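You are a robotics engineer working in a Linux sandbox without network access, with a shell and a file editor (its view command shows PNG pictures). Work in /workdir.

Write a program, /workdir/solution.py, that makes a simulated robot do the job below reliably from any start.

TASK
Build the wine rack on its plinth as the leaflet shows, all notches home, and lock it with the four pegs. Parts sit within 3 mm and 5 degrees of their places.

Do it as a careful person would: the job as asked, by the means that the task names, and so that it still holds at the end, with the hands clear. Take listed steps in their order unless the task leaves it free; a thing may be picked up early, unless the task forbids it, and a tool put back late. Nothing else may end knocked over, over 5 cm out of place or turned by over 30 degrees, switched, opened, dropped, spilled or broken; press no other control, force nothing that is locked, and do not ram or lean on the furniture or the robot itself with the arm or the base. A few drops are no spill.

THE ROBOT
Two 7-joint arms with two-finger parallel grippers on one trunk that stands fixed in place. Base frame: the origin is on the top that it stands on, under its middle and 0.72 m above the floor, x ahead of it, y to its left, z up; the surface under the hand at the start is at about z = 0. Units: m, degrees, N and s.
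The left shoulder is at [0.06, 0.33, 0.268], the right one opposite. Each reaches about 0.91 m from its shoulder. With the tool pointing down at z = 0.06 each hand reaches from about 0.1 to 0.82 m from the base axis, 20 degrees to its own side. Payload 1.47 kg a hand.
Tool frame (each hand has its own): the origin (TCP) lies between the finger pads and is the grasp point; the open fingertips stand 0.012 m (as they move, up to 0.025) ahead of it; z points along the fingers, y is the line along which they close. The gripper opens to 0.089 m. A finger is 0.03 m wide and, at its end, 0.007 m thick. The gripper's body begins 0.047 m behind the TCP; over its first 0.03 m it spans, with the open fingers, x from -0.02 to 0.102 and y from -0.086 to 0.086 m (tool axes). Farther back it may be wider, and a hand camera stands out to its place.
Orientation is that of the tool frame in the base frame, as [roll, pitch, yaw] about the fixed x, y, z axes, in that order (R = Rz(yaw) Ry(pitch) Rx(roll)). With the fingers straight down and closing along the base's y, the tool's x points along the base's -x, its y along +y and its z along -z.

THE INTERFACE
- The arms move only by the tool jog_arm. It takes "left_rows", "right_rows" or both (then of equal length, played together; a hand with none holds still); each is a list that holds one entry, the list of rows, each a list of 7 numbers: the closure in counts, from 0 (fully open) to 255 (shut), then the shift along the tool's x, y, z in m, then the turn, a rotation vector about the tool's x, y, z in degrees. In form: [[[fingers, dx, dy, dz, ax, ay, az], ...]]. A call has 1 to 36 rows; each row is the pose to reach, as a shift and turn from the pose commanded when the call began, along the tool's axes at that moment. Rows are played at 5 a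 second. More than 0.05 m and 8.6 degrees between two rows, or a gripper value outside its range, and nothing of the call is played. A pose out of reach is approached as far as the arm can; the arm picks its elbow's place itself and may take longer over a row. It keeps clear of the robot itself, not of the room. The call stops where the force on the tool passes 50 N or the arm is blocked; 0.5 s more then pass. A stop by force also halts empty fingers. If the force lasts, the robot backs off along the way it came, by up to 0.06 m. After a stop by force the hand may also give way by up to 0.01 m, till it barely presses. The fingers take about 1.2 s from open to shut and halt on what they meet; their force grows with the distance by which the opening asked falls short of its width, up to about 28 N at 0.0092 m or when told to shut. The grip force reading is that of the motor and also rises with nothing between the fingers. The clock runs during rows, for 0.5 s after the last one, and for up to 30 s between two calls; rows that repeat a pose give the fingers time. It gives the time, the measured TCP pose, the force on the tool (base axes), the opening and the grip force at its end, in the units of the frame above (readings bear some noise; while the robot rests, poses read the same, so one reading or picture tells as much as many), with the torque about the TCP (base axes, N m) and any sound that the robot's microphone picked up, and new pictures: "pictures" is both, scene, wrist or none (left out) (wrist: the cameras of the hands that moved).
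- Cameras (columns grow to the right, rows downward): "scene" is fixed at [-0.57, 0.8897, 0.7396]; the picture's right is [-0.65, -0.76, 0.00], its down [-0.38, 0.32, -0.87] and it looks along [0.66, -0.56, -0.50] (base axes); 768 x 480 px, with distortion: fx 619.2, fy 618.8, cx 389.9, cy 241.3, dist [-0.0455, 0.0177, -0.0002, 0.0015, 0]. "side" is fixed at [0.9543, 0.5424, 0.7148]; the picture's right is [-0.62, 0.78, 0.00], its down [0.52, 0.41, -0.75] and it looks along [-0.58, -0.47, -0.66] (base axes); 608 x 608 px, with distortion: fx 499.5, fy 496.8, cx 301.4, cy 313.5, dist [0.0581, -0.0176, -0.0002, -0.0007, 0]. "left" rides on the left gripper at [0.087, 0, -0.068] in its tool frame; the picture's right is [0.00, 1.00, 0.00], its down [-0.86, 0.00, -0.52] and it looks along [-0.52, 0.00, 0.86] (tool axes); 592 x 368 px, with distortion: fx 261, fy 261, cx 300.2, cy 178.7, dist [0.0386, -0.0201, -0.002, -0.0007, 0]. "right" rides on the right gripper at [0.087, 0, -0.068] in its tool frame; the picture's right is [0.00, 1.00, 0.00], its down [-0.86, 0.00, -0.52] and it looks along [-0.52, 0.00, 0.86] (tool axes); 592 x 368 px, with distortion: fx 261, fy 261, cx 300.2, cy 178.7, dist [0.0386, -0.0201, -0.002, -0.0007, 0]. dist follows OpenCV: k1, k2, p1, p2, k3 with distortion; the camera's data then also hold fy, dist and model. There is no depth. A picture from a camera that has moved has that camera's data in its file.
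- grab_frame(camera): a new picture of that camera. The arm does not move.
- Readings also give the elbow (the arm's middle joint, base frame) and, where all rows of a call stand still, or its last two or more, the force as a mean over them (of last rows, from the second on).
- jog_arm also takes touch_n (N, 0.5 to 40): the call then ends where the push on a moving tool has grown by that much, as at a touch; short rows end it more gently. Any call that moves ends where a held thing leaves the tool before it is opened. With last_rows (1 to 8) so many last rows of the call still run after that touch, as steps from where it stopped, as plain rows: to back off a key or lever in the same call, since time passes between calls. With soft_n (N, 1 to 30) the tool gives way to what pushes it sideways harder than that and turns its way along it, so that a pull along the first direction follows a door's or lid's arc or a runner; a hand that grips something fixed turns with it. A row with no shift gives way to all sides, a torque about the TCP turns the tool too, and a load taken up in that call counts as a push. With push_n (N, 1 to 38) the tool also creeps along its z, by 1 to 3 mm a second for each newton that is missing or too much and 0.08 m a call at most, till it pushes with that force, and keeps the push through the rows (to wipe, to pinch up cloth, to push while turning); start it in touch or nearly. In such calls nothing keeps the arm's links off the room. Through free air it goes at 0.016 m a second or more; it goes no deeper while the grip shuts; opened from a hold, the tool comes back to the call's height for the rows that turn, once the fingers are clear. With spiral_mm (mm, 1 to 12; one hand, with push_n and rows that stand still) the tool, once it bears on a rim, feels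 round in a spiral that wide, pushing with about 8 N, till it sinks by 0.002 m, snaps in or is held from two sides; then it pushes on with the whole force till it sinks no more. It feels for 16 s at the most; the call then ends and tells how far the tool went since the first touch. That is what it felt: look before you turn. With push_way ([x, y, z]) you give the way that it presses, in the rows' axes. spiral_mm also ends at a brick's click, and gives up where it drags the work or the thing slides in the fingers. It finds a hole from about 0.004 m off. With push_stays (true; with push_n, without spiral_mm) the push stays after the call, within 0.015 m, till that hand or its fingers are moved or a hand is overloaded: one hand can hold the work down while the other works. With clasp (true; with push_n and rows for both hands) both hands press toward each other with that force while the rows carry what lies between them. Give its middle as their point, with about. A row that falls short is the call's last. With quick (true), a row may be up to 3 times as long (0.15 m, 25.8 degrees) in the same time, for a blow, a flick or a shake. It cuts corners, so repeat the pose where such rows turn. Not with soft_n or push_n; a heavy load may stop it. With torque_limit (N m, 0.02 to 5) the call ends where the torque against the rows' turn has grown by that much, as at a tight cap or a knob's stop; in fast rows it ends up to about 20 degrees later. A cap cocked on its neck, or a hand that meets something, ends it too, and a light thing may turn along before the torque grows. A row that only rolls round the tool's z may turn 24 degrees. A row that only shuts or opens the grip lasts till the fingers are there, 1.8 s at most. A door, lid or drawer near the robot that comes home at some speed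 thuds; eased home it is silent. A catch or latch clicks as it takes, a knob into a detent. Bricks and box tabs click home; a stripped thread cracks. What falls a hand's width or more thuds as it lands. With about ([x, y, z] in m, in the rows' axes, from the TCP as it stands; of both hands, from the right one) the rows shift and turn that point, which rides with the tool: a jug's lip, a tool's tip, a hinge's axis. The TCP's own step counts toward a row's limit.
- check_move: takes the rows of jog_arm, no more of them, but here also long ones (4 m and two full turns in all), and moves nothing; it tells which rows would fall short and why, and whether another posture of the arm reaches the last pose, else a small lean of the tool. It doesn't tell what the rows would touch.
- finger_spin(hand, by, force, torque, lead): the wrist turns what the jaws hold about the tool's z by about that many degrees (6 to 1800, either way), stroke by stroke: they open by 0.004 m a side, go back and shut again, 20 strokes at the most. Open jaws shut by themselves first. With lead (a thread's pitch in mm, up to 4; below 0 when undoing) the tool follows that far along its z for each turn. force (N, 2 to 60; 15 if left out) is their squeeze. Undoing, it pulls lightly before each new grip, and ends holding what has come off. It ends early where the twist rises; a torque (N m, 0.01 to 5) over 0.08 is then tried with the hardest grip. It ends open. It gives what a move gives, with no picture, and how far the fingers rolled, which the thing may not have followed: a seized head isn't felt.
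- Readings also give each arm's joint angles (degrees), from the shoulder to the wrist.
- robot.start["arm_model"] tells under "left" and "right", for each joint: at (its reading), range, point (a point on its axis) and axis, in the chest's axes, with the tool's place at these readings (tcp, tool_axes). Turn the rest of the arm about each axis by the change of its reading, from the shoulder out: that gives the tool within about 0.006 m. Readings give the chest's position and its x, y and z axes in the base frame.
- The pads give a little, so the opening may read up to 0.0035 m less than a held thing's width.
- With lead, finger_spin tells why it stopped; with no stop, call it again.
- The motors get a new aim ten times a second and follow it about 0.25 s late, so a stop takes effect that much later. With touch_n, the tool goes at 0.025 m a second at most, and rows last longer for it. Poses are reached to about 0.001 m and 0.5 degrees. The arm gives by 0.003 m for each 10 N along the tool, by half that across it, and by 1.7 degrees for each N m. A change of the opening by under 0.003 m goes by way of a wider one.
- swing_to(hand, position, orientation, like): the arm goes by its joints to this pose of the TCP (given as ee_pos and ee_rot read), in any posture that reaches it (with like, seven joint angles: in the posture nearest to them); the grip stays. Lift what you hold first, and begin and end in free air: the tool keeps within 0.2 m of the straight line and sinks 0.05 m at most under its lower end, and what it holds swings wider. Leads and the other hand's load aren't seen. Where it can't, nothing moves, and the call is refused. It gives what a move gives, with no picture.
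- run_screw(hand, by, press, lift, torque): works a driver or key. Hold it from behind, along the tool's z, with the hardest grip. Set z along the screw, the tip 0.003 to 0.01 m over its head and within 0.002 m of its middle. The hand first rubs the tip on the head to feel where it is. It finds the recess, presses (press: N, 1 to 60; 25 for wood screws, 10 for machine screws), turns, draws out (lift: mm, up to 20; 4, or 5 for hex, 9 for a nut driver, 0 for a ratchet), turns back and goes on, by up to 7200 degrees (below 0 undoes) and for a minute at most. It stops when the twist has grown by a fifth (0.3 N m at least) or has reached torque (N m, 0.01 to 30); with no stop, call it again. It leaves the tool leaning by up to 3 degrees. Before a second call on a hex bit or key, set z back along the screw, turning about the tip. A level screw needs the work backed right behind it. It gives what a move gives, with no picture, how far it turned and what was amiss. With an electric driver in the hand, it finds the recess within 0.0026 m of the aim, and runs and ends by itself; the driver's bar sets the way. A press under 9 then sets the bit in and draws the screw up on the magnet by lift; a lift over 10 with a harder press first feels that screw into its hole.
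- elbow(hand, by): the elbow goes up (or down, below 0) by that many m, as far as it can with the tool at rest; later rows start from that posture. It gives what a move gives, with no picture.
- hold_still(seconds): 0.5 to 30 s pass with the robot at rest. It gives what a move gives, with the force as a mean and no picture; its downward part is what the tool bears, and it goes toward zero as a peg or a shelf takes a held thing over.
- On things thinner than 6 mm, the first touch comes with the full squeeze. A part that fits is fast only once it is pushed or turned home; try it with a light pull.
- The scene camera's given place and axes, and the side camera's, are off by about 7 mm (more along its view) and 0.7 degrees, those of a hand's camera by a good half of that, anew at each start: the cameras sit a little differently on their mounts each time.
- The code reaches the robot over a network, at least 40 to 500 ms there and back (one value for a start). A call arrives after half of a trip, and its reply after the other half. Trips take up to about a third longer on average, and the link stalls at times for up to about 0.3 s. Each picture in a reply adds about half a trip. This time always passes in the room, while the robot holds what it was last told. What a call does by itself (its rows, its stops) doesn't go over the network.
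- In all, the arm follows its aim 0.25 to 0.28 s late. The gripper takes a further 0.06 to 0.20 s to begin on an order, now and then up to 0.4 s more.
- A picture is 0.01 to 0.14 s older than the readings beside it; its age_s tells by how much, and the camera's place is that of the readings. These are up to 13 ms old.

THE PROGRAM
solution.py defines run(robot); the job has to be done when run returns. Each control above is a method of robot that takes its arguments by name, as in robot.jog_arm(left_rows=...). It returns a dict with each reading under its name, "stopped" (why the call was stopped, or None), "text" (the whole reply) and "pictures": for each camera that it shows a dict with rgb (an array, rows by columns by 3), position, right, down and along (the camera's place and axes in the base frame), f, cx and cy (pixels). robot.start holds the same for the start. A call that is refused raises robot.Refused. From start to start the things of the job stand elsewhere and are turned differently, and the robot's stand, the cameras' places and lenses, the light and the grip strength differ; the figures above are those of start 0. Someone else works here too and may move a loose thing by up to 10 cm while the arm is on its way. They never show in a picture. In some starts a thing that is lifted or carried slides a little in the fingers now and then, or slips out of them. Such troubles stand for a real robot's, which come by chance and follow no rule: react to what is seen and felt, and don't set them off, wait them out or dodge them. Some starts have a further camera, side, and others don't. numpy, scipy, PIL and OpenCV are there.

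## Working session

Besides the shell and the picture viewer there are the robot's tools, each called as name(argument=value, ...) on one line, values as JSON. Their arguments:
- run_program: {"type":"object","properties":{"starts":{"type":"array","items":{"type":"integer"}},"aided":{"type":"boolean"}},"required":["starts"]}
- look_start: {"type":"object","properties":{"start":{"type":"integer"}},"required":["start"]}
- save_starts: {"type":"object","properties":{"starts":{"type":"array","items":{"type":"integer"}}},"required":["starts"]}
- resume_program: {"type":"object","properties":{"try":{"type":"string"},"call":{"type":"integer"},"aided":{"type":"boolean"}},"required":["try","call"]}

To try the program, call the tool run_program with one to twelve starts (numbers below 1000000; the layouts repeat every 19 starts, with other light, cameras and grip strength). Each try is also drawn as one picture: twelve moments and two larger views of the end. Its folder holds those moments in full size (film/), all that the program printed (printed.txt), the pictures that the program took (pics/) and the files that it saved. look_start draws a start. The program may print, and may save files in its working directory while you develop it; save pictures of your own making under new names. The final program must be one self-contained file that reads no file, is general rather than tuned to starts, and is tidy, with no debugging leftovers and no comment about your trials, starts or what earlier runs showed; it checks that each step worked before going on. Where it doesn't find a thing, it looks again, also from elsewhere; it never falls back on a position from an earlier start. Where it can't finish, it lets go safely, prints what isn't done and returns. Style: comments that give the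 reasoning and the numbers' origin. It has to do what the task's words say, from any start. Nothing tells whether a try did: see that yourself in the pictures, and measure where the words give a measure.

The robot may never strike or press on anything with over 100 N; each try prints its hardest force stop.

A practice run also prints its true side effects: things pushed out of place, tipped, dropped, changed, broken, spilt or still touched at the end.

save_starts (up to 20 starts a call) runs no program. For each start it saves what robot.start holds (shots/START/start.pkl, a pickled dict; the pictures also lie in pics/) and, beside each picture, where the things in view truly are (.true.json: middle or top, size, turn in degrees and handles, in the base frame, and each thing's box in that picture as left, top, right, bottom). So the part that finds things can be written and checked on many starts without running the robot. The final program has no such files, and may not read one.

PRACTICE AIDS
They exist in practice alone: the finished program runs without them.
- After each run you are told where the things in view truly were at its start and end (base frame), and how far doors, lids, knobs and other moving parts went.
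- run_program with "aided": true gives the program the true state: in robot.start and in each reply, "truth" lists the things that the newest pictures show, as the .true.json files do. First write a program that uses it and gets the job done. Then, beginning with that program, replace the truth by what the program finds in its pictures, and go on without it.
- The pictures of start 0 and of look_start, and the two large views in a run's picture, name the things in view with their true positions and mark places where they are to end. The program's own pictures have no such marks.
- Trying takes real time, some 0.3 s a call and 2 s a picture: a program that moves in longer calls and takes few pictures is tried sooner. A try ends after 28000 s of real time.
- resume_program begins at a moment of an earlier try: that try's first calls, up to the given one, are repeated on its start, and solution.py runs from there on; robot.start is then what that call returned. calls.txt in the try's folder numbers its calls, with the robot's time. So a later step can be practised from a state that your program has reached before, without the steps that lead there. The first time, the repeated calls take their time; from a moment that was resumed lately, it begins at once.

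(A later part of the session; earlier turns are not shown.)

```bash
cd /workdir && cat src/30_shapes.py src/40_motion.py
```

```text
# ---------------------------------------------------------------- the things
# All sizes were measured in rectified close-ups from the hand cameras. A wooden part has x along it, y across
# its thickness and z up, with the origin in the middle of its lower side.

THICK = 0.014
NOTCH_WIDTH, NOTCH_DEPTH = 0.0146, 0.0105
RAIL_SPAN, SIDE_SPAN = 0.148, 0.065  # from the middle to the notches, on a rail and on the short parts
PLINTH_TOP, GROOVE_FLOOR = 0.021, 0.013
HOLDER_FLOOR = 0.006
PEG_SHAFT, PEG_HEAD, PEG_RADIUS = 0.040, 0.014, 0.009
LEAFLET_UP = np.array([0, 0.5, 0.866])


def line_marks(a, b, face, other_face, step):
    """Marks along a straight edge: rows of point, direction and the normals of the two faces that meet there."""
    a, b = np.array(a, float), np.array(b, float)
    count = max(2, round(np.linalg.norm(b - a) / step))
    return [np.r_[a + (b - a) * (i + 0.7) / (count + 0.4), unit(b - a), face, other_face] for i in range(count)]


def prism_marks(outline, y0, y1, step):
    """Marks on the edges of an outline in x and z (counter-clockwise) that is drawn out from y0 to y1."""
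    corners = np.array([(x, 0.0, z) for x, z in outline])
    normals = np.cross(Y, unit(np.roll(corners, -1, 0) - corners))
    marks = []
    for a, b, normal, before in zip(corners, np.roll(corners, -1, 0), normals, np.roll(normals, 1, 0)):
        marks += line_marks(a + y0 * Y, b + y0 * Y, normal, -Y, step)
        marks += line_marks(a + y1 * Y, b + y1 * Y, normal, Y, step)
        if normal @ before < 0.9:  # a real corner, not a facet of a curve
            marks += line_marks(a + y0 * Y, a + y1 * Y, normal, before, min(step, (y1 - y0) / 3))
    return marks


def box_marks(box, step):
    x0, x1, y0, y1, z0, z1 = box
    return prism_marks([(x0, z0), (x1, z0), (x1, z1), (x0, z1)], y0, y1, step)


def hole_marks(x, y, z, radius=0.004):
    outward = [np.array([math.cos(a), math.sin(a), 0]) for a in np.arange(8) * np.pi / 4]
    return [np.r_[np.array([x, y, z]) + radius * d, np.cross(Z, d), Z, -d] for d in outward]


class Shape:
    """A kind of thing: its colour, marks on its edges for the cameras, and boxes that fill it."""

    def __init__(self, name, colour, marks, boxes):
        self.name, self.colour, self.marks = name, colour, np.array(marks)
        self.boxes = np.array(boxes, float).reshape(-1, 3, 2)
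        self.low, self.high = self.boxes[..., 0].min(0), self.boxes[..., 1].max(0)
        self.middle, self.bounds = (self.low + self.high) / 2, np.c_[self.low, self.high]

    def marks_from(self, eye):
        return self.marks[(((eye - self.marks[:, :3])[:, None] * self.marks[:, 6:].reshape(-1, 2, 3)).sum(2) > 0).any(1)]

    def distance(self, points):
        """Distance of points in the shape's own frame from it, below zero inside."""
        over = np.maximum(self.boxes[..., 0] - points[..., None, :], points[..., None, :] - self.boxes[..., 1])
        return (np.linalg.norm(np.maximum(over, 0), axis=-1) + np.minimum(over.max(-1), 0)).min(-1)

    def telling(self):
        """The part with only those marks that tell its top from its bottom."""
        flipped = self.marks[:, :6] * (1, 1, -1, 1, 1, -1) + self.high[2] * np.eye(6)[2]
        near = np.linalg.norm(self.marks[:, None, :3] - flipped[:, :3], axis=-1) < 0.005
        alike = abs(self.marks[:, 3:6] @ flipped[:, 3:].T) > 0.9
        return Shape(self.name, self.colour, self.marks[~(near & alike).any(1)], self.boxes)

    def balls(self):
        """Balls (x, y, z, radius) that stand for the part while it is carried."""
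        xs = np.linspace(self.low[0] + 0.006, self.high[0] - 0.006, round(self.high[0] / 0.009))
        zs = np.linspace(0.006, self.high[2] - 0.006, round(self.high[2] / 0.02) + 1)
        points = np.array([(x, 0, z) for x in xs for z in zs])
        points = points[self.distance(points) < 0]
        return np.c_[points, np.full(len(points), THICK / 2)]


class Peg(Shape):
    """Round about z, with the origin under the head and the tip toward -z."""

    OUTLINE = np.array([(0, -0.0395), (0.0024, -0.0395), (0.0036, -0.030), (0.0036, 0), (PEG_RADIUS, 0),
                        (PEG_RADIUS, 0.0115), (0.0065, PEG_HEAD), (0, PEG_HEAD)])  # radius and height

    def __init__(self):
        head = [(-x, x, -y, y, 0, z) for x, y, z in ((0.0084, 0.0032, 0.0115), (0.0032, 0.0084, 0.0115),
                                                     (0.0063, 0.0063, 0.0115), (0.0046, 0.0046, PEG_HEAD))]
        super().__init__("peg", "yellow", [], [(-0.0025, 0.0025, -0.0025, 0.0025, -PEG_SHAFT, 0)] + head)

    def marks_from(self, eye):
        """A round thing's outline moves with the eye: two lines along shaft and head, and stretches of the rims."""
        toward = unit(eye * (1, 1, 0))
        side, marks = np.cross(Z, toward), []
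        if np.linalg.norm(eye[:2]) > 0.3 * abs(eye[2]):  # seen end on, the lines shrink to nothing
            for ((r0, z0), (r1, z1)), s in itertools.product(self.OUTLINE[[[1, 2], [2, 3], [4, 5]]], (side, -side)):
                marks += line_marks(r0 * s + z0 * Z, r1 * s + z1 * Z, toward, unit(s - 0.5 * toward), 0.003)
        normals = unit(np.diff(self.OUTLINE, axis=0)[:, ::-1] * (1, -1))
        for i in (1, 4, 5, 6):
            for angle in np.linspace(0, 2 * np.pi, 8 if i == 1 else 18, endpoint=False):
                section = np.array([toward * math.cos(angle) + side * math.sin(angle), Z])
                point, faces = self.OUTLINE[i] @ section, normals[i - 1:i + 1] @ section
                if np.prod(faces @ (eye - point)) < 0:  # one face shows and the other does not
                    marks.append(np.r_[point, np.cross(Z, section[0]), faces.ravel()])
        return np.reshape(marks, (-1, 12))

    def balls(self):
        return np.array([(0, 0, 0.007, 0.009)] + [(0, 0, z, 0.0037) for z in np.linspace(-0.036, -0.004, 6)])


def wooden_part(name, colour, half, height, span, below, above, bevel=False, scallops=(), holes=False):
    """A board of the kit, from its half length and height and what is cut into it."""
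    a, b = span - NOTCH_WIDTH / 2, span + NOTCH_WIDTH / 2
    lower = [(a, 0), (a, NOTCH_DEPTH), (b, NOTCH_DEPTH), (b, 0)] if below else []
    upper = [(b, height), (b, height - NOTCH_DEPTH), (a, height - NOTCH_DEPTH), (a, height)] if above else []
    end = [(half, 0), (half, height - 0.010), (half - 0.0118, height)] if bevel else [(half, 0), (half, height)]
    right = lower + end + upper
    radius, rim = 0.0408, 0.0353  # a scallop is 70.6 mm wide and 20.3 mm deep
    arcs = [(c + x, height - 0.0203 + radius - math.sqrt(radius ** 2 - x * x))
            for c in scallops for x in np.linspace(rim, -rim, 7)]
    marks = prism_marks(right + arcs + [(-x, z) for x, z in right[::-1]], -THICK / 2, THICK / 2, 0.008)
    web = (NOTCH_DEPTH * below, height - NOTCH_DEPTH * above)
    pieces = [(-a, a, 0, height - 0.020 * bool(scallops))]
    for s in (-1, 1):
        pieces += [(*sorted((s * a, s * b)), *web), (*sorted((s * b, s * half)), 0, height - 0.005 * bevel)]
        if scallops:
            pieces += [(*sorted((s * x0, s * x1)), 0, z) for x0, x1, z in
                       ((0.0353, 0.0538, height), (0.025, 0.064, 0.032), (0.1244, a, height), (0.114, a, 0.032))]
        if holes:
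            marks += hole_marks(s * span, 0, web[1])
    return Shape(name, colour, marks, [(x0, x1, -THICK / 2, THICK / 2, z0, z1) for x0, x1, z0, z1 in pieces])


def plinth_shape():
    """x runs along the rails. The grooves are 15 x 181 mm."""
    marks = box_marks((-0.178, 0.178, -0.104, 0.104, 0, PLINTH_TOP), 0.012)
    boxes = [(-0.178, 0.178, -0.104, 0.104, 0, GROOVE_FLOOR), (-0.1404, 0.1404, -0.104, 0.104, 0, PLINTH_TOP)]
    for s in (-1, 1):
        boxes += [(*sorted((s * 0.1556, s * 0.178)), -0.104, 0.104, 0, PLINTH_TOP),
                  (-0.178, 0.178, *sorted((s * 0.0906, s * 0.104)), 0, PLINTH_TOP)]
        for t in (-1, 1):
            x, y = s * RAIL_SPAN, t * 0.0906
            marks += line_marks((x - 0.0076, y, PLINTH_TOP), (x + 0.0076, y, PLINTH_TOP), Z, -t * Y, 0.005)
    return Shape("plinth", "yellow", marks, boxes)


def leaflet_shape():
    """A 423 x 305 mm board that leans back (toward +y) at 60 degrees from its lower edge, on a foot."""
    up = LEAFLET_UP
    face, half, top = np.cross(X, up), 0.2115 * X, 0.305 * up
    marks = line_marks(-half, half, face, -up, 0.02) + line_marks(top - half, top + half, face, up, 0.02)
    marks += line_marks(half, top + half, face, X, 0.02) + line_marks(-half, top - half, face, -X, 0.02)
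    boxes = [(-0.212, 0.212, z * 0.577, 0.192 - 0.13 * z, z, z + 0.0102) for z in np.arange(26) * 0.0102]
    return Shape("leaflet", "white", marks, boxes)


def bench_shape():
    """The table (1.30 x 0.78 m) with the wall and its moulding at its +x end and the 0.15 m partition on its +y side.

    Behind the partition there is another table, whose things are lower than it."""
    marks = line_marks((-0.65, -0.391, 0), (0.65, -0.391, 0), Z, -Y, 0.04)
    marks += line_marks((-0.65, 0.391, 0), (0.65, 0.391, 0), Z, Y, 0.04)
    marks += line_marks((-0.65, -0.391, 0), (-0.65, 0.391, 0), Z, -X, 0.04)
    marks += line_marks((0.65, -0.391, 0), (0.65, 0.391, 0), Z, X, 0.04)
    return Shape("bench", "table", marks, [(-0.65, 0.65, -0.391, 0.391, -0.2, 0), (-0.65, 0.66, 0.391, 0.41, 0, 0.15),
                                           (0.68, 1.0, -2, 2, -0.2, 2), (0.655, 1.0, -2, 2, 0.2, 0.5),
                                           (-0.65, 0.66, 0.41, 1.0, -0.2, 0.0)])


def holder_shape(name, slots, pitch, lug_at, lug_top):
    """A plate with two rows of lugs (16 mm wide, at y = +-lug_at) between which parts stand."""
    half, side = (slots - 1) * pitch / 2 + 0.016, lug_at + 0.008
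    boxes = [(-half, half, -side, side, 0, HOLDER_FLOOR)]
    walls = [-half] + [(i - (slots - 1) / 2) * pitch + s * 0.0082 for i in range(slots) for s in (-1, 1)] + [half]
    boxes += [(x0, x1, y - 0.008, y + 0.008, HOLDER_FLOOR, lug_top)
              for x0, x1 in zip(walls[::2], walls[1::2]) for y in (-lug_at, lug_at)]
    marks = box_marks(boxes[0], 0.015) + [m for b in boxes[1:] for m in box_marks(b, 0.02) if m[2] > lug_top - 1e-6]
    return Shape(name, "grey", marks, boxes)


RUNNER = wooden_part("runner", "red", 0.090, 0.030, SIDE_SPAN, False, True)
PANEL = wooden_part("side panel", "red", 0.090, 0.106, SIDE_SPAN, True, True)
BAR = wooden_part("top bar", "brown", 0.090, 0.034, SIDE_SPAN, True, False, bevel=True, holes=True)
RAIL = wooden_part("rail", "yellow", 0.172, 0.044, RAIL_SPAN, True, True, scallops=(0.0891, 0, -0.0891), holes=True)
PEG, PLINTH, LEAFLET, BENCH = Peg(), plinth_shape(), leaflet_shape(), bench_shape()
BLOCK = Shape("peg block", "grey", box_marks((-0.1, 0.1, -0.014, 0.014, 0, 0.032), 0.012),
              [(-0.1, 0.1, -0.014, 0.014, 0, 0.032)])
HOLDERS = (holder_shape("rail holder", 6, 0.042, 0.092, 0.017), holder_shape("bar holder", 4, 0.042, 0.042, 0.014),
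           holder_shape("panel holder", 4, 0.052, 0.042, 0.028))
LAYERS = (RUNNER, RAIL, PANEL, RAIL, PANEL, RAIL, BAR)  # steps 2 to 8 of the leaflet, two parts each


class Body:
    """One thing in the room. Once it is built in, it has the plinth as its base and moves with that."""

    def __init__(self, shape, where, base=None):
        self.shape, self.base, self.pose = shape, base, where

    @property
    def pose(self):
        return self.on_base if self.base is None else self.base.pose @ self.on_base

    @pose.setter
    def pose(self, where):
        self.on_base = where if self.base is None else inverse(self.base.pose) @ where

    @property
    def middle(self):
        return apply(self.pose, self.shape.middle)

    def distance(self, points):
        return self.shape.distance(apply(inverse(self.pose), points))

    def __str__(self):
        return "%s at (%.3f, %.3f, %.3f)" % (self.shape.name, *self.middle)


# ---------------------------------------------------------------- the robot's own shape, as balls (x, y, z, radius)

OPEN = 0.0888
# The camera mast between the arms: foot, bracket and the pole that leans backward.
MAST = np.array([(0, 0, z, r) for z, r in ((0.008, 0.052), (0.034, 0.051), (0.06, 0.04))]
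                + [(x, y, 0.09, 0.016) for x in np.arange(-0.009, 0.06, 0.016) for y in (-0.017, 0, 0.017)]
                + [(x, 0, 0.095, 0.04) for x in (-0.1, -0.07, -0.04)]
                + [(-0.26 * (z - 0.12), 0, z, 0.03) for z in np.arange(0.12, 0.8, 0.035)])


def tip_ahead(gap):
    """How far the fingertips stand ahead of the TCP: each swings on a 55 mm link, upright at an 18 mm gap."""
    return math.sqrt(0.055 ** 2 - (gap / 2 - 0.009) ** 2) - 0.0299


def counts_for(gap):
    return float(np.clip(255 * (1 - gap / 0.089), 0, 255))


def finger_boxes(gap):
    """Pads (7 mm thick), their backs (13 mm) and the knuckles, in the tool's frame."""
    tip, g = tip_ahead(gap), gap / 2
    sizes = ((0.016, g, g + 0.007, tip - 0.040, tip), (0.010, g, g + 0.013, tip - 0.040, tip - 0.011),
             (0.015, g + 0.002, g + 0.018, tip - 0.070, tip - 0.037), (0.009, g + 0.01, g + 0.036, tip - 0.07, tip - 0.046))
    return np.array([[(-x, x), sorted((s * y0, s * y1)), (z0, z1)] for x, y0, y1, z0, z1 in sizes for s in (-1, 1)])


@functools.lru_cache(64)
def hand_balls(gap):
    tip, g = tip_ahead(gap), gap / 2
    balls = [(0.092, 0, -0.083, 0.024), (0.06, 0, -0.105, 0.014), (-0.045, 0, -0.09, 0.023), (-0.045, 0, -0.11, 0.023)]
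    for s in (-1, 1):
        balls += [(x, s * (g + 0.0035), tip - back, 0.0035) for x in (-0.012, -0.004, 0.004, 0.012)
                  for back in (0.0035, 0.011, 0.02, 0.03)]
        balls += [(x, s * (g + 0.007), tip - back, 0.0065) for x in (-0.004, 0.004) for back in (0.016, 0.026, 0.036)]
        balls += [(x, s * (g + 0.010), tip - back, 0.010) for x in (-0.006, 0.006) for back in (0.047, 0.06)]
        balls += [(0, s * (g + 0.026), tip - 0.058, 0.011), (0, s * (0.042 + 0.6 * g), -0.045, 0.018)]
        balls += [(x, s * y, -0.062, 0.018) for x in (-0.013, 0.013) for y in (0.013, 0.039)]
        balls += [(0, s * 0.021, z, 0.037) for z in (-0.095, -0.135)]
    return np.array(balls)


def arm_balls(arm):
    """Balls on the links at zero, and the link of each. The joint housings bulge to one side by up to 0.13 m."""
    shoulder, elbow, wrist = arm.points[[1, 3, 5]]
    rows = [(0, shoulder, 0, (0.01, -0.07), 0, 0.058), (1, shoulder, 0, (0, -0.072), 0.065, 0.053),
            (1, shoulder, 0, (0, -0.06), 0.125, 0.053), (1, shoulder, 0, (0,), 0.185, 0.050),
            (2, shoulder, 0.015, (0,), 0.24, 0.050), (2, elbow, 0, (0.01, -0.04, -0.08), 0, 0.052),
            (3, elbow, -0.045, (0, -0.07), 0.045, 0.052), (3, elbow, -0.0775, (0, -0.04), 0.095, 0.052),
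            (4, wrist, 0, (0,), -0.18, 0.046), (4, wrist, 0, (-0.01,), -0.125, 0.046), (4, wrist, 0, (-0.045,), -0.065, 0.047),
            (4, wrist, 0, (0, -0.055), 0, 0.047), (5, wrist, -0.04, (0,), 0, 0.046), (5, wrist, -0.076, (0,), -0.01, 0.05),
< truncated lines 271-336 >
...held[hand] = self.tool(hand) @ load[1], None
                self.lose(load[0])
                raise Trouble("the %s slipped out of the %s hand" % (load[0], hand))

    def lose(self, body):
        self.bodies.remove(body)
        self.lost.append(body)

    # ---- clearance

    def balls(self, hand, postures, gap=None, load=None):
        """Centres (n, m, 3) and radii of an arm's balls, with the hand and its load; and how many are the arm's."""
        links = self.arms[hand].links(postures)
        on_arm, link = self.arm_balls[hand]
        on_tool = hand_balls(self.gap(hand) if gap is None else gap)
        if load is not None:
            carried = load[0].shape.balls
            on_tool = np.vstack([on_tool, np.c_[apply(load[1], carried[:, :3]), carried[:, 3]]])
        tools = links[:, 6] @ self.arms[hand].tool
        centres = [np.einsum("nmij,mj->nmi", links[:, link, :3, :3], on_arm[:, :3]) + links[..., :3, 3][:, link],
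                   apply_all(tools, on_tool[:, :3])]
        return np.concatenate(centres, 1), np.r_[on_arm[:, 3], on_tool[:, 3]], len(on_arm)

    def balls_now(self, hand):
        centres, radii, _ = self.balls(hand, self.joints(hand), load=self.held[hand])
        return np.c_[centres[0], radii]

    def gaps(self, centres, radii, skip=()):
        """The least gap of each set of balls (n, m, 3) from the bodies that are in neither hand; 40 mm at most."""
        least = np.full(len(centres), 0.04)
        low, high = centres.min((0, 1)), centres.max((0, 1))
        middle, span = (low + high) / 2, np.linalg.norm(high - low) / 2 + radii.max() + 0.04
        for body in self.bodies:
            if body in skip or any(h and body is h[0] for h in self.held.values()):
                continue
            where, shape = body.pose, body.shape
            local = (middle - where[:3, 3]) @ where[:3, :3]
            if np.maximum(shape.low - local, local - shape.high).max() < span:
                local = (centres - where[:3, 3]) @ where[:3, :3]
                which, ball = np.nonzero(np.maximum(shape.low - local, local - shape.high).max(-1) < radii + 0.04)
                np.minimum.at(least, which, shape.distance(local[which, ball]) - radii[ball])
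        return least

    def clearance(self, hand, postures, gap=None, load=None, skip=(), idle=False, grow=1.0):
        """For each posture the least gap to the bodies, the robot's fixed parts and, with `idle`, the other arm."""
        centres, radii, on_arm = self.balls(hand, postures, gap, load)
        link = self.arm_balls[hand][1]
        least = self.gaps(centres, radii * grow, (*skip, load and load[0]))
        outer = np.r_[link >= 2, np.ones(len(radii) - on_arm, bool)]
        least = np.minimum(least, between_balls(centres[:, outer], radii[outer] * grow, self.fixed[hand]))
        for own in np.flatnonzero(link <= 1):  # the hand and its load against the arm's own shoulder and upper arm
            gaps = np.linalg.norm(centres[:, on_arm:] - centres[:, own, None], axis=-1) - radii[on_arm:] - radii[own]
            least = np.minimum(least, gaps.min(1))
        if idle:  # 8 mm more, since the robot refuses a way that its own check finds too near
            least = np.minimum(least, between_balls(centres, radii, self.balls_now(other(hand))) - 0.008)
        return least

    # ---- ways by the joints

    @staticmethod
    def steps(a, b):
        """Postures from a to b, about 20 mm apart at the hand."""
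        count = int(abs(b - a) @ (0.6, 0.6, 0.5, 0.5, 0.3, 0.3, 0.2) / 1.5) + 2
        return np.linspace(a, b, count)

    def route(self, hand, start, goal, load=None, idle=False):
        """Postures by which to get from one to another with straight joint moves, or None.

        The direct way is tried first, then ways over raised, drawn-in postures, then over random ones."""
        gaps = functools.partial(self.clearance, hand, load=load, idle=idle)
        ends = gaps(np.array([start, goal]))
        if ends[1] < 0:
            return None
        nodes = [start, goal]
        floors = [min(self.ROOM, end - 0.002) for end in ends]  # a tight end may be left, but not made tighter
        known = {}

        def free(i, j):
            if (i, j) not in known:
                way = self.steps(nodes[i], nodes[j])
                along = np.minimum(np.arange(len(way)) / 5, 1)
                need = np.minimum(floors[i] + (self.ROOM - floors[i]) * along, floors[j] + (self.ROOM - floors[j]) * along[::-1])
                known[i, j] = known[j, i] = all((gaps(way[k::4]) >= need[k::4]).all() for k in (2, 0, 1, 3) if k < len(way))
            return known[i, j]

        for attempt in range(4):
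            if attempt:
                extra = []
                for share, (lean, bend) in itertools.product((0, 0.5, 1), ((-5, 85), (-25, 115), (-45, 135), (10, 60))):
                    q = start + (goal - start) * share
                    extra.append([q[0], lean, 0, bend, q[4] * (attempt == 1), 180 - lean - bend, q[6]])
                if attempt > 1:
                    extra = np.array(extra * 2) + self.random.normal(size=(24, 7)) * (25, 12, 0, 12, 10, 20, 50)
                extra = np.clip(extra, self.arms[hand].limits[:, 0] + 8, self.arms[hand].limits[:, 1] - 8)
                extra[:, 5] = np.clip(extra[:, 5], 30, 135)
                extra = extra[gaps(extra) >= self.ROOM]
                nodes += list(extra)
                floors += [self.ROOM] * len(extra)
            for _ in range(40):
                path = self._shortest(np.array(nodes), known)
                if path is None:
                    break
                if all(free(i, j) for i, j in zip(path, path[1:])):
                    return [nodes[i] for i in path]
        return None

    @staticmethod
    def _shortest(nodes, known):
        """The shortest chain from node 0 to node 1 over links that are not known to be blocked."""
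        cost = np.linalg.norm((nodes[:, None] - nodes) * (1, 1, 1, 1, 0.5, 0.5, 0.3), axis=-1) + 15
        for (i, j), free in known.items():
            if not free:
                cost[i, j] = np.inf
        total, before = np.r_[0, np.full(len(nodes) - 1, np.inf)], np.zeros(len(nodes), int)
        for _ in range(5):
            reach = total[:, None] + cost
            better = reach.min(0) < total
            total[better], before[better] = reach.min(0)[better], reach.argmin(0)[better]
        if not np.isfinite(total[1]):
            return None
        path = [1]
        while path[-1]:
            path.append(before[path[-1]])
        return path[::-1]

    def retire(self, hand, balls):
        """Takes an arm to a drawn-in or raised posture that is well clear of some balls, on its own side if it can."""
        self.withdraw(hand)
        now, load = self.joints(hand), self.held[hand]
        bends = [(-40, 125), (-20, 110), (-55, 120), (-25, 75)] + [(-30, 45)] * (load is None)
        rests = np.array([(q1, lean, 0, bend, 0, min(180 - lean - bend, 130), np.clip(now[6], -100, 100))
                          for q1 in range(-110, 71, 20) for lean, bend in bends], float)
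        rests = rests[self.clearance(hand, rests, load=load, idle=True) > 0.025]
        centres, radii, _ = self.balls(hand, rests, load=load)
        shoulder = (self.arm_balls[hand][1] < 2).sum()  # this can only turn, so it is judged apart from the rest
        room = np.minimum(between_balls(centres[:, :shoulder], radii[:shoulder], balls), 0.05)
        room += np.minimum(between_balls(centres[:, shoulder:], radii[shoulder:], balls), 0.16)
        for rest in rests[np.argsort(abs(rests - now).sum(1) / 4000 + np.maximum(rests[:, 0], 0) / 2000 - room)][:4]:
            way = self.route(hand, now, rest, load, idle=True)
            if way is not None:
                return self.follow(hand, way)
        return None

    def clear_way(self, hand, goal, then, sight):
        """A route to a posture, with the other arm taken off it, off the postures `then` and off the balls `sight`."""
        load, idle = self.held[hand], other(hand)
        way = self.route(hand, self.joints(hand), goal, load)
        if way is None:
            return None
        postures = np.vstack([goal, *then] + [self.steps(a, b)[::2] for a, b in zip(way, way[1:])])
        centres, radii, _ = self.balls(hand, postures, load=load)
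        big = radii > 0.006
        swept = np.c_[centres[:, big].reshape(-1, 3), np.tile(radii[big], len(centres))]
        swept = swept[np.unique(np.round(swept / 0.025), axis=0, return_index=True)[1]]  # one ball to a 25 mm cell
        swept = np.vstack([swept, *sight])
        if between_balls(*self.balls(idle, self.joints(idle), load=self.held[idle])[:2], swept)[0] < 0.06:
            self.retire(idle, swept)
        room = between_balls(centres, radii, self.balls_now(idle))
        if room[:len(then) + 1].min() < 0.012:
            return None
        return way if room.min() > 0.03 else self.route(hand, self.joints(hand), goal, load, idle=True)

    def go(self, hand, goal, then=(), sight=(), yields=True):
        """Takes an arm to a posture. If the other arm `yields`, it makes way for that and the postures in `then`."""
        self.withdraw(hand)
        if yields:
            way = self.clear_way(hand, goal, then, sight)
            if way is None:  # this arm may be what hems the other in, or be in a corner itself
                self.retire(hand, self.balls_now(other(hand)))
                way = self.clear_way(hand, goal, then, sight)
        else:
            way = self.route(hand, self.joints(hand), goal, self.held[hand], idle=True)
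        if way is None:
            self.shunned.append((hand, goal))
            raise Trouble("no free way for the %s arm" % hand)
        self.follow(hand, way)

    def withdraw(self, hand):
        """A hand that is close to things first leaves them in a straight line: along the fingers, or a load upward."""
        load, tool = self.held[hand], self.tool(hand)
        best, way = self.clearance(hand, self.joints(hand), load=load)[0] + 0.002, None
        directions = [Z, unit(Z - tool[:3, 2])] if load else [-tool[:3, 2], unit(Z - tool[:3, 2]), Z]
        for distance, direction in itertools.product((0.04, 0.08), directions):
            if best > 0.014:
                break
            postures = self.line_postures(hand, [shift(*(direction * distance * s)) @ tool for s in (0.3, 0.6, 1)], self.joints(hand))
            gaps = [-1] if postures is None else self.clearance(hand, postures, load=load)
            if gaps[-1] > best and min(gaps) > min(best, 0.003) - 0.003:
                best, way = gaps[-1], direction * distance
        if way is not None:
            self.slide(hand, way, pace=0.015)

    def follow(self, hand, way):
        for a, b in zip(way, way[1:]):
            self._swing(hand, a, b)

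    def _swing(self, hand, a, b):
        """One straight joint move, in hops. From afar the robot's solver may miss the posture that is asked for and
        take another, the more so the straighter the wrist is. A hop of a few degrees that it refuses is jogged."""
        if abs(a - b).max() < 0.3:
            return
        way = np.linspace(a, b, 9)
        tools = self.arms[hand].forward(way)
        arc, turned = tools[:, :3, 3], sum(apart(s, t)[1] for s, t in zip(tools, tools[1:]))
        bulge = np.linalg.norm(arc - np.linspace(arc[0], arc[-1], 9), axis=1).max()
        short = max(turned, abs(a - b).max()) < np.clip(1.6 * min(a[5], b[5]), 30, 95)
        if short and bulge < 0.12 and arc[:, 2].min() > arc[[0, -1], 2].min() - 0.03:  # well inside swing_to's bounds
            angles = Rotation.from_matrix(tools[-1, :3, :3]).as_euler("xyz", degrees=True)
            try:
                self.record(self.robot.swing_to(hand=hand, position=arc[-1].tolist(), orientation=angles.tolist(), like=b.tolist()))
            except self.robot.Refused:
                self.note("  refused", a, b)
                short = abs(a - b).max() < 12
                if short:
                    self.line(hand, tools[-1])
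            if short:
                if self.last["stopped"] or abs(self.joints(hand) - b).max() > 35:
                    self.shunned.append((hand, b))
                    raise Trouble("the %s arm did not get to its posture: %s" % (hand, self.last["stopped"]))
                return
        self._swing(hand, a, way[4])
        self._swing(hand, way[4], b)

    # ---- straight moves of the tool

    def line_postures(self, hand, tools, near=None):
        """Postures that follow tool poses without a jump, or None."""
        out = []
        for tool in tools:
            q = self.arms[hand].posture(tool, out[-1] if out else near)
            if q is None or (out and abs(q - out[-1]).max() > 45):
                return None
            out.append(q)
        return np.array(out)

    def jog(self, hand, changes, **options):
        """Plays changes of the tool's pose (twists from where the call begins). Returns why it ended early, or None."""
        rows = [[self.counts[hand], *v[:3].tolist(), *np.degrees(v[3:]).tolist()] for v in changes]
        self.record(self.robot.jog_arm(**{hand + "_rows": [rows]}, **options))
        return self.last["stopped"] or ("out of reach" if "out of reach" in self.last["text"] else None)

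    def step(self, hand, change=np.eye(4), gap=None, pace=0.03, rest=0, **options):
        """Moves the tool straight by a change of pose in its own axes, `pace` metres to a row."""
        if gap is not None:
            self.counts[hand] = counts_for(gap)
        v = untwist(change)
        count = min(36 - rest, max(1, math.ceil(max(np.linalg.norm(v[:3]) / pace, np.linalg.norm(v[3:]) / math.radians(6)))))
        return self.jog(hand, [v * min(i, count) / count for i in range(1, count + rest + 1)], **options)

    def line(self, hand, target, **options):
        """The same, to a pose. Counting from the measured pose takes out the arm's own lasting error."""
        return self.step(hand, inverse(self.tool(hand)) @ target, **options)

    def slide(self, hand, way, **options):
        """The same, by a shift in the base's axes."""
        return self.line(hand, shift(*way) @ self.tool(hand), **options)

    def creep(self, hand, target, away, distances, **options):
        """Nears a pose in stages, from the direction `away`.

        Each move ends about 0.5 mm off at random, on top of a lasting error. So each stage corrects by ever less
        of what the one before has shown, which comes to the mean of them all."""
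        planned = None
        for number, distance in enumerate(distances, 1):
            start = self.tool(hand) if planned is None else blend(planned, self.tool(hand), 1 / number)
            planned = shift(*(away * distance)) @ target
            stopped = self.step(hand, inverse(start) @ planned, **options)
            if stopped:
                return stopped
        return None
```

```bash
cd /workdir && sed -n 38,125p src/40_motion.py
```

```text
        balls += [(x, s * (g + 0.010), tip - back, 0.010) for x in (-0.006, 0.006) for back in (0.047, 0.06)]
        balls += [(0, s * (g + 0.026), tip - 0.058, 0.011), (0, s * (0.042 + 0.6 * g), -0.045, 0.018)]
        balls += [(x, s * y, -0.062, 0.018) for x in (-0.013, 0.013) for y in (0.013, 0.039)]
        balls += [(0, s * 0.021, z, 0.037) for z in (-0.095, -0.135)]
    return np.array(balls)


def arm_balls(arm):
    """Balls on the links at zero, and the link of each. The joint housings bulge to one side by up to 0.13 m."""
    shoulder, elbow, wrist = arm.points[[1, 3, 5]]
    rows = [(0, shoulder, 0, (0.01, -0.07), 0, 0.058), (1, shoulder, 0, (0, -0.072), 0.065, 0.053),
            (1, shoulder, 0, (0, -0.06), 0.125, 0.053), (1, shoulder, 0, (0,), 0.185, 0.050),
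            (2, shoulder, 0.015, (0,), 0.24, 0.050), (2, elbow, 0, (0.01, -0.04, -0.08), 0, 0.052),
            (3, elbow, -0.045, (0, -0.07), 0.045, 0.052), (3, elbow, -0.0775, (0, -0.04), 0.095, 0.052),
            (4, wrist, 0, (0,), -0.18, 0.046), (4, wrist, 0, (-0.01,), -0.125, 0.046), (4, wrist, 0, (-0.045,), -0.065, 0.047),
            (4, wrist, 0, (0, -0.055), 0, 0.047), (5, wrist, -0.04, (0,), 0, 0.046), (5, wrist, -0.076, (0,), -0.01, 0.05),
            (5, wrist, -0.076, (0,), 0.04, 0.045), (5, wrist, -0.076, (0,), 0.085, 0.05)]
    balls = np.array([(link, *(origin + (x, y, z)), r) for link, origin, x, ys, z, r in rows for y in ys])
    return balls[:, 1:], balls[:, 0].astype(int)


def column_balls(arm):
    """A shoulder and the column under it, with its flange and the plugs behind it."""
    x, y, _ = arm.shoulder
    return np.array([(x, y, z, 0.052) for z in np.arange(0.02, 0.24, 0.035)] + [(x - 0.07, y, 0.02, 0.03), (*arm.shoulder, 0.07)]
                    + [(x + 0.052 * math.cos(a), y + 0.052 * math.sin(a), 0, 0.013) for a in np.arange(0, 6.2, 0.35)])


def between_balls(centres, radii, balls):
    """Least gap of each set of balls (n, m, 3) from fixed balls."""
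    square = (centres ** 2).sum(-1)[..., None] + (balls[:, :3] ** 2).sum(-1) - 2 * centres @ balls[:, :3].T
    return (np.sqrt(np.maximum(square, 0)) - radii[:, None] - balls[:, 3]).min((1, 2))


class Trouble(Exception):
    """A step did not work; the text says what was seen or felt."""


class Mover:
    """Moves the arms through a room of known bodies without touching them."""

    ROOM = 0.022  # kept free on the way: the balls' fit, the bodies' places and the arm's lag are each good to 7 mm

    def __init__(self, robot):
        self.robot, self.last = robot, robot.start
        chest = pose(robot.start["chest position"], np.round(robot.start["chest axes"]).T)
        self.arms = {h: Arm(robot.start["arm_model"][h], chest) for h in HANDS}
        self.arm_balls = {h: arm_balls(self.arms[h]) for h in HANDS}
        # The robot itself stops a hand about 27 mm short of either column. Only an arm's own links may come nearer.
        columns = {h: column_balls(self.arms[h]) for h in HANDS}
        self.fixed = {h: np.vstack([MAST, columns[h], columns[other(h)] + (0, 0, 0, 0.027)]) for h in HANDS}
        self.barred = np.vstack(list(self.fixed.values()))
        self.counts = {h: counts_for(self.gap(h)) for h in HANDS}
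        self.held = {h: None for h in HANDS}  # (body, its pose in the tool's frame)
        self.bodies, self.lost = [], []  # a lost thing keeps the pose where it was last known
        self.shunned = []  # (hand, posture) that were planned for and did not work out
        self.random = np.random.default_rng(0)

    # ---- readings

    def tool(self, hand):
        rotation = Rotation.from_euler("xyz", self.last[hand + "_ee_rot"], degrees=True).as_matrix()
        return pose(self.last[hand + "_ee_pos"], rotation)

    def joints(self, hand):
        return np.array(self.last[hand + "_joint angles"], float)

    def gap(self, hand):
        return float(self.last[hand + "_finger_gap"])

    def force(self, hand):
        return np.array(self.last[hand + "_wrist_force"], float)

    def torque(self, hand):
        return np.array(self.last[hand + "_ft_torque"], float)

    def record(self, reply):
        """Keeps a call's readings, and breaks off the step if they show that a load is gone."""
        self.last = reply
        for hand, load in self.held.items():
            if load and (self.gap(hand) < 0.004 or "%s hand): the held thing left" % hand in (reply["stopped"] or "")):
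                load[0].pose, self.held[hand] = self.tool(hand) @ load[1], None
                self.lose(load[0])
                raise Trouble("the %s slipped out of the %s hand" % (load[0], hand))

    def lose(self, body):
        self.bodies.remove(body)
        self.lost.append(body)
```

```bash
cd /workdir && cat src/50_sight.py
```

```text
# ---------------------------------------------------------------- pictures

# Each material as a chain of (log R/G, log G/B, log G), from lit to shaded, less the same three for the table top.
# Taken against the table, they hold for any colour cast and exposure.
COLOURS = {
    "table": [(-0.04, -0.01, 0.4), (0, 0, 0), (0.01, 0.01, -0.45), (0.02, 0.05, -0.9), (0.03, 0.08, -1.4)],
    "yellow": [(-0.09, 0.14, 0.65), (-0.03, 0.22, 0.42), (0.07, 0.26, 0.2), (0.12, 0.30, -0.2), (0.15, 0.37, -0.5),
               (0.20, 0.45, -0.9), (0.26, 0.50, -1.4)],
    "red": [(0.30, 0.06, 0.05), (0.42, 0.16, -0.35), (0.52, 0.26, -0.9), (0.58, 0.34, -1.3), (0.67, 0.25, -1.9),
            (0.72, 0.12, -2.4)],
    "brown": [(0.09, -0.05, -0.55), (0.17, 0.02, -0.85), (0.25, 0.12, -1.2), (0.32, 0.22, -1.6), (0.30, 0.12, -2.3)],
    "grey": [(-0.22, -0.24, -0.3), (-0.20, -0.22, -0.8), (-0.15, -0.17, -1.3), (-0.06, -0.08, -2.0)],
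    "white": [(-0.20, -0.22, 0.75), (-0.14, -0.14, 0.45), (-0.12, -0.10, 0.0)],
    "green": [(-0.46, -0.04, 0.1), (-0.50, 0.10, -0.6), (-0.45, 0.10, -1.3), (-0.19, 0.15, -0.9), (-0.19, 0.15, -0.4)],
}
TONE_LOW, TONE_STEP, TONE_COUNT = np.array([-0.7, -0.45, -2.8]), np.array([0.025, 0.025, 0.15]), (64, 48, 26)


def colour_tables():
    """For each material, how likely each cell of the tone space is to show it."""
    spread = np.array([0.035, 0.04, 0.22])
    cells = (np.indices(TONE_COUNT).reshape(3, -1).T * TONE_STEP + TONE_LOW) / spread
    far = []
    for chain in COLOURS.values():
        chain, least = np.array(chain) / spread, np.inf
        for a, b in zip(chain, chain[1:]):
            along = np.clip((cells - a) @ (b - a) / ((b - a) @ (b - a)), 0, 1)
            least = np.minimum(least, np.linalg.norm(cells - a - along[:, None] * (b - a), axis=1))
        far.append(least)
    likely = np.exp(-1.5 * np.array(far))
    return dict(zip(COLOURS, (likely / (likely.sum(0) + math.exp(-9))).astype(np.float32)))


COLOUR_TABLES = colour_tables()
# Brightness and two differences of hue. These count double at an edge, since shadows make none.
OPPOSED = np.array([(1 / 3, 1 / 3, 1 / 3), (0.82, -0.82, 0), (0.47, 0.47, -0.94)], np.float32).T


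def tones(rgb):
    r, g, b = np.moveaxis(np.log(rgb.astype(np.float32) + 6), -1, 0)  # 6 counts tame the grain in the dark
    return np.stack([r - g, g - b, g], -1)


def sample(image, pixels):
    """The image's values at pixel positions of any array shape."""
    flat_pixels = pixels.reshape(-1, 2).astype(np.float32)
    padded = np.zeros((-(-len(flat_pixels) // 512) * 512 or 512, 2), np.float32)
    padded[:len(flat_pixels)] = flat_pixels
    values = cv2.remap(image, padded.reshape(-1, 512, 2), None, cv2.INTER_LINEAR)
    return values.reshape(len(padded), -1)[:len(flat_pixels)].reshape(pixels.shape[:-1] + image.shape[2:])


def box_corners(boxes):
    return np.stack([boxes[:, (0, 1, 2), pick] for pick in itertools.product((0, 1), repeat=3)], 1)


class Camera:
    """What is learnt about a hand's camera: its given place on the hand, how far it is off that, the table's tone."""

    def __init__(self):
        self.given, self.error, self.known, self.table = [], np.eye(4), False, None

    @property
    def mount(self):
        """The tool's reading is noisier than the camera's, so their relation is averaged over all pictures."""
        first = self.given[0]
        return first @ twist(np.mean([untwist(inverse(first) @ t) for t in self.given], 0))

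    def learn_table(self, views):
        """The table's tone is the commonest one near that of pale wood under warm light."""
        found = np.vstack([tones(view.smooth[:230:4, ::4] / 256).reshape(-1, 3) for view in views])
        found = found[found[:, 2] > 3.9]
        centre = np.array([0.23, 0.29])
        for window in (0.14, 0.11, 0.08, 0.06, 0.05, 0.04, 0.04):
            near = np.linalg.norm(found[:, :2] - centre, axis=1) < window
            if near.sum() > 50:
                centre = np.median(found[near, :2], axis=0)
                self.table = np.median(found[near], axis=0)
        if self.table is None:
            raise Trouble("no table top in the pictures")


class View:
    """A picture from a hand's camera, with how far it sees past the robot's own parts (`free`, in steps of DEPTH)."""

    DEPTH = 0.004

    def __init__(self, picture, camera, tool, gap, balls):
        self.camera = camera
        self.given = pose(picture["position"], np.array([picture[k] for k in ("right", "down", "along")]).T)
        camera.given.append(inverse(tool) @ self.given)
        self.tool = self.given @ inverse(camera.mount)
        self.focal = np.array([picture["f"], picture.get("fy", picture["f"])])
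        self.centre, self.dist = np.array([picture["cx"], picture["cy"]]), picture.get("dist", [0] * 5)
        self.smooth = cv2.GaussianBlur(picture["rgb"].astype(np.uint16) * 256, (0, 0), 0.7)
        self._cells = None
        self.free = np.full(self.smooth.shape[:2], 255, np.uint8)
        pixels, depth = self.project(balls[:, :3])
        for i in np.argsort(balls[:, 3] - depth):
            if depth[i] > balls[i, 3] and pixels[i, 0] > -1e4:  # toward the picture's edge a ball shows as an ellipse
                stretch = np.linalg.norm(balls[i, :3] - self.eye) / depth[i]
                radius = (balls[i, 3] + 0.004) * self.focal[0] / depth[i] * stretch ** 0.7
                front = np.clip((depth[i] - balls[i, 3] - 0.01) / self.DEPTH, 0, 254)
                cv2.circle(self.free, tuple(int(v) for v in pixels[i]), int(radius), int(front), -1)
        self.blot_boxes(self.free, self.tool, finger_boxes(gap), 0.0015 if camera.known else 0.006)
        self.free[:2] = self.free[-2:] = self.free[:, :2] = self.free[:, -2:] = 0

    @property
    def clear(self):
        return self.free // 255

    def shows(self, pixels, depth):
        """Whether the robot leaves the sight free at some pixels, up to a depth."""
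        column, row = np.moveaxis(pixels + 0.5, -1, 0).astype(np.int32)
        free = self.free.take(np.ravel_multi_index((row, column), self.free.shape, "clip"))
        return free > np.clip(depth / self.DEPTH, 0, 254)

    @property
    def pose(self):
        return self.given @ self.camera.error

    @property
    def eye(self):
        return self.pose[:3, 3]

    def project(self, points, where=None):
        """Pixels and depths of points (in the frame of `where`, if given); behind the camera, far off the picture."""
        local = apply(inverse(self.pose) if where is None else inverse(self.pose) @ where, points)
        depth = local[..., 2]
        x, y = local[..., 0] / np.maximum(depth, 1e-3), local[..., 1] / np.maximum(depth, 1e-3)
        k1, k2, p1, p2, k3 = self.dist
        r2 = np.minimum(x * x + y * y, 2.2)  # the lens model holds no farther than the picture's corners
        bend = 1 + r2 * (k1 + r2 * (k2 + r2 * k3))
        pixels = np.stack([x * bend + 2 * p1 * x * y + p2 * (r2 + 2 * x * x),
                           y * bend + p1 * (r2 + 2 * y * y) + 2 * p2 * x * y], -1) * self.focal + self.centre
        pixels[depth < 0.01] = -1e5
        return pixels, depth

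    def blot_boxes(self, mask, where, boxes, margin, above=-np.inf):
        """Clears the mask where boxes show, or only what of them is above a height."""
        corners = apply(where, box_corners(boxes + (-margin, margin)))
        pixels, depth = self.project(np.maximum(corners[corners[..., 2].max(1) > above], (-np.inf, -np.inf, above)))
        for corners, front in zip(pixels, depth > 0.01):
            if front.sum() > 2:
                cv2.fillConvexPoly(mask, cv2.convexHull(np.clip(corners[front], -5000, 5000).round().astype(np.int32)), 0)

    def mask_without(self, bodies, margin, above=-np.inf):
        mask = self.clear
        for body in bodies:
            self.blot_boxes(mask, body.pose, body.shape.boxes, margin, above)
        return mask

    def colour(self, name, pixels=None):
        """How likely the given pixels, or all, are to show a material."""
        if self._cells is None:
            cells = np.round((tones(self.smooth / 256) - self.camera.table - TONE_LOW) / TONE_STEP).astype(np.int32)
            self._cells = np.ravel_multi_index(np.moveaxis(cells, -1, 0), TONE_COUNT, mode="clip").astype(np.int32)
        if pixels is None:
            return COLOUR_TABLES[name].take(self._cells)
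        column, row = np.moveaxis(pixels + 0.5, -1, 0).astype(np.int32)
        return COLOUR_TABLES[name].take(self._cells.take(row * self._cells.shape[1] + column, mode="clip"))

    def lit(self, name):
        """The same, weighted toward the bright top faces, which alone lie at one height in all pictures."""
        top = {"yellow": 0.35, "red": -0.3, "brown": -0.7}.get(name)
        if top is None:
            return self.colour(name)
        green = self.smooth[..., 1].astype(np.float32) / 256 + 6
        return self.colour(name) * np.minimum(green / math.exp(self.camera.table[2] + top), 1.1)


# ---------------------------------------------------------------- fitting shapes to the edges in pictures

def meets(eye, points, boxes):
    """At what share of the way from an eye to each point (n, 3) each box (m, 3, 2) is met, as (m, n); 1 if it isn't.

    Eye and points may also be given once for each box."""
    enter, leave = 0.0, 1.0
    for axis in range(3):
        start = np.reshape(eye[..., axis], (-1, 1))
        scale = 1 / (points[..., axis] - start + 1e-12)
        a, b = (boxes[:, axis, :1] - start) * scale, (boxes[:, axis, 1:] - start) * scale
        enter, leave = np.maximum(enter, np.minimum(a, b)), np.minimum(leave, np.maximum(a, b))
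    return np.where(enter < leave, enter, 1)


def expected(view, bodies, colour):
    """What a view would show of some bodies: how high the surface is at each pixel, and whether it has a colour."""
    size = view.free.shape[::-1]
    pixels = np.indices(np.array(size[::-1]) // 2).reshape(2, -1).T[:, None, ::-1] * 2 + 0.5  # half size will do
    lens = np.vstack([np.c_[np.diag(view.focal), view.centre], Z])
    rays = cv2.undistortPoints(pixels, lens, np.array(view.dist, float))[:, 0]
    ends = apply(view.pose, 2 * np.c_[rays, np.ones(len(rays))])
    share, coloured = np.ones(len(ends)), np.zeros(len(ends))
    for body in bodies:
        line = apply(inverse(body.pose), np.vstack([view.eye, ends]))
        near = np.flatnonzero(meets(line[0], line[1:], body.shape.bounds[None])[0] < share)
        met = meets(line[0], line[1:][near], body.shape.boxes).min(0)
        coloured[near[met < share[near]]] = body.shape.colour == colour
        share[near] = np.minimum(share[near], met)
    height = view.eye[2] + share * (ends[:, 2] - view.eye[2])
    return [cv2.resize(image.reshape(size[1] // 2, -1).astype(np.float32), size) for image in (height, coloured)]


def in_sight(view, body, points, bodies):
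    """Which points on a body the view shows: inside its mask and behind nothing."""
    seen = view.shows(*view.project(points, body.pose))
    if seen.any():
        blockers = [body] + [b for b in bodies if b is not body]
        poses = np.array([b.pose for b in blockers])
        ends = apply(body.pose, points[seen])
        line = np.vstack([view.eye, ends + 0.002 * unit(view.eye - ends)])  # stops short of the body's own skin
        local = (line - poses[:, None, :3, 3]) @ poses[:, :3, :3]
        near = meets(local[:, 0], local[:, 1:], np.array([b.shape.bounds for b in blockers])) < 1
        hidden = np.zeros(len(ends), bool)
        for i in np.flatnonzero(near.any(1)):
            boxes = blockers[i].shape.boxes + np.array([0.0004, -0.0004]) * (i == 0)
            hidden[near[i]] |= meets(local[i, 0], local[i, 1:][near[i]], boxes).min(0) < 1
        seen[seen] = ~hidden
    return seen


class Outline:
    """The edges of one body that one view should show, and what the picture shows across them."""

    def __init__(self, view, body, bodies, leader=None):
        self.view, self.body, self.leader = view, body, leader or body
        eye = apply(inverse(body.pose), view.eye)
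        marks = body.shape.marks_from(eye)
        facing = (unit(eye - marks[:, :3])[:, None] * marks[:, 6:].reshape(-1, 2, 3)).sum(2)
        keep = ~((facing > 0) & (facing < 0.12)).any(1)  # the two edges of a face seen that flat blur into one
        keep[keep] = in_sight(view, body, marks[keep, :3], bodies)
        self.marks, facing = marks[keep], facing[keep]
        self.crease = (facing > 0).all(1)
        normals = self.marks[:, 6:].reshape(-1, 2, 3)
        rise = normals @ body.pose[2, :3]
        # The face that counts is the one in sight, or of two the upper one, which is the brighter.
        first = np.where(self.crease, rise[:, 0] >= rise[:, 1], facing[:, 0] > 0)[:, None]
        face, rest = np.where(first, normals[:, 0], normals[:, 1]), np.where(first, normals[:, 1], normals[:, 0])
        self.off_face = unit(rest - face * (rest * face).sum(1, keepdims=True))
        self.shaded = self.crease & (abs(rise[:, 0] - rise[:, 1]) > 0.6)

    def measure(self, reach):
        """Looks `reach` pixels to both sides of each mark and keeps the three best edges there."""
        view, where, points = self.view, self.body.pose, self.marks[:, :3]
        triples = np.array([points, points + 1e-4 * self.marks[:, 3:6], points + 1e-4 * self.off_face])
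        (pixels, ahead, outside), depth = view.project(triples, where)
        normal = unit((ahead - pixels)[:, ::-1] * (1, -1))
        normal *= np.where(((outside - pixels) * normal).sum(1) < 0, -1, 1)[:, None]
        steps = np.arange(-2 * reach - 4, 2 * reach + 5) / 2
        across = pixels[:, None] + steps[:, None] * normal[:, None]
        rgb = sample(view.smooth, across).astype(np.float32)
        slope = (rgb[:, 4:-2] - rgb[:, 2:-4]) / (rgb[..., 1].mean(1)[:, None, None] + 20 * 256) @ OPPOSED
        strength = np.sqrt(np.einsum("nsc,nsc->ns", slope, slope))
        left, middle, right = strength[:, :-2], strength[:, 1:-1], strength[:, 2:]
        offsets = steps[4:-4] + 0.25 * np.clip((right - left) / np.maximum(2 * middle - left - right, 1e-6), -1, 1)
        own, clear = view.colour(self.body.shape.colour, across), view.shows(across, depth[0, :, None])
        inner, outer = own[:, :-8], own[:, 8:]
        fitting = np.where(self.crease[:, None], np.minimum(inner, outer), inner * (1 - 0.5 * outer))
        weights = (middle >= left) & (middle > right) & clear[:, :-8] & clear[:, 8:]
        weights = weights * middle ** 2 / (middle ** 2 + 0.06 ** 2) * (0.15 + 0.85 * fitting)
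        weights *= np.where(self.shaded[:, None] & (slope[:, 1:-1, 0] > 0), 0.2, 1)
        best = np.argsort(-weights, axis=1)[:, :3]
        self.offsets, self.weights = np.take_along_axis(offsets, best, 1), np.take_along_axis(weights, best, 1)
        # How each mark moves along its normal with a twist of the body that leads it, and with one of the camera.
        relation, points = inverse(view.pose) @ self.leader.pose, apply(inverse(self.leader.pose) @ where, points)
        local = apply(relation, points)
        pull = np.c_[normal, -(normal * local[:, :2]).sum(1) / local[:, 2]] * view.focal[0] / local[:, 2:]
        on_body = pull @ relation[:3, :3]
        self.rows = np.c_[on_body, np.cross(points, on_body), -pull, -np.cross(local, pull)]

    def wanted(self, motion, blur):
        """How far each mark should move after a motion of body and camera, and how sure that is."""
        share = self.weights * np.exp(-0.5 * ((self.offsets - (self.rows @ motion)[:, None]) / blur) ** 2)
        total = share.sum(1)
        return (share * self.offsets).sum(1) / (total + 1e-9), total / (total + 0.15)


def play(along, across, up, roll, pitch, yaw):
    """How far a pose may be off, in mm and degrees about its own axes, as weights for a fit."""
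    return np.diag(1 / np.r_[np.array([along, across, up]) / 1000, np.radians([roll, pitch, yaw])] ** 2)


def about(weights, relation):
    """Weights that were meant in another frame, for a body that has the pose `relation` in that frame."""
    r = relation[:3, :3]
    change = np.block([[r, np.cross(np.eye(3), relation[:3, 3]) @ r], [0 * r, r]])
    return change.T @ weights @ change


# The share of a body's marks that found an edge, their number, and the share among those that fix its least sure axis.
Match = collections.namedtuple("Match", "share count weakest")


def fit(priors, views, bodies, reach=6, cameras=False):
    """Moves bodies, and with `cameras` the cameras' mounts too, till their edges lie on those in the views.

    `priors` gives each body a pose that it is drawn to and the weights of that pull. Marks take all edges within
    reach into account at first and then ever fewer. Returns a Match for each body."""
    free = list(priors) + list({view.camera: None for view in views})
    pulls = list(priors.values()) + [(np.eye(4), play(4, 4, 4, 0.4, 0.4, 0.4))] * (len(free) - len(priors))
    size = 6 * len(free) if cameras else 6 * len(priors)
    members = [(b, b) for b in priors] + [(b, b.base) for b in bodies if b.base in priors]
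    weights, outlines = block_diag(*[w for _, w in pulls]), []
    for stage, near in enumerate((reach, max(3, reach // 2), 3)):
        if stage < 2:
            outlines = [o for o in (Outline(v, b, bodies, leader) for b, leader in members for v in views) if len(o.marks) > 3]
        slots = [np.r_[np.arange(6) + 6 * free.index(o.leader), np.arange(6) + 6 * free.index(o.view.camera)] for o in outlines]
        for outline in outlines:
            outline.measure(near)
        now = [thing.pose if thing in priors else thing.error for thing in free]
        off = np.concatenate([untwist(inverse(t) @ home) for t, (home, _) in zip(now, pulls)])
        motion = np.zeros(6 * len(free))
        for blur in np.geomspace(0.6 * near if stage < 2 else 1.0, 0.8 if stage < 2 else 0.6, 7 if stage < 2 else 3):
            normal, target = weights.copy(), weights @ off
            for outline, slot in zip(outlines, slots):
                wanted, sure = outline.wanted(motion[slot], blur)
                weighted = outline.rows.T * sure / (1 + blur ** 2)
                normal[np.ix_(slot, slot)] += weighted @ outline.rows
                target[slot] += weighted @ wanted
            motion[:size] = np.linalg.solve(normal[:size, :size], target[:size])
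        for thing, step in zip(free, motion.reshape(-1, 6)):
            if thing in priors:
                thing.pose = thing.pose @ twist(step)
            else:
                thing.error = thing.error @ twist(step)
    found = {body: [np.zeros((0, 4))] for body in priors}
    for outline, slot in zip(outlines, slots):
        found[outline.leader].append(np.c_[outline.wanted(motion[slot], 0.7)[1], unit(outline.rows[:, :3]) ** 2])
    found = {body: np.vstack(marks) for body, marks in found.items()}
    return {body: Match(m[:, 0].sum() / max(len(m), 1), len(m), ((m[:, 0] @ m[:, 1:] + 0.5) / (m[:, 1:].sum(0) + 1)).min())
            for body, m in found.items()}
```

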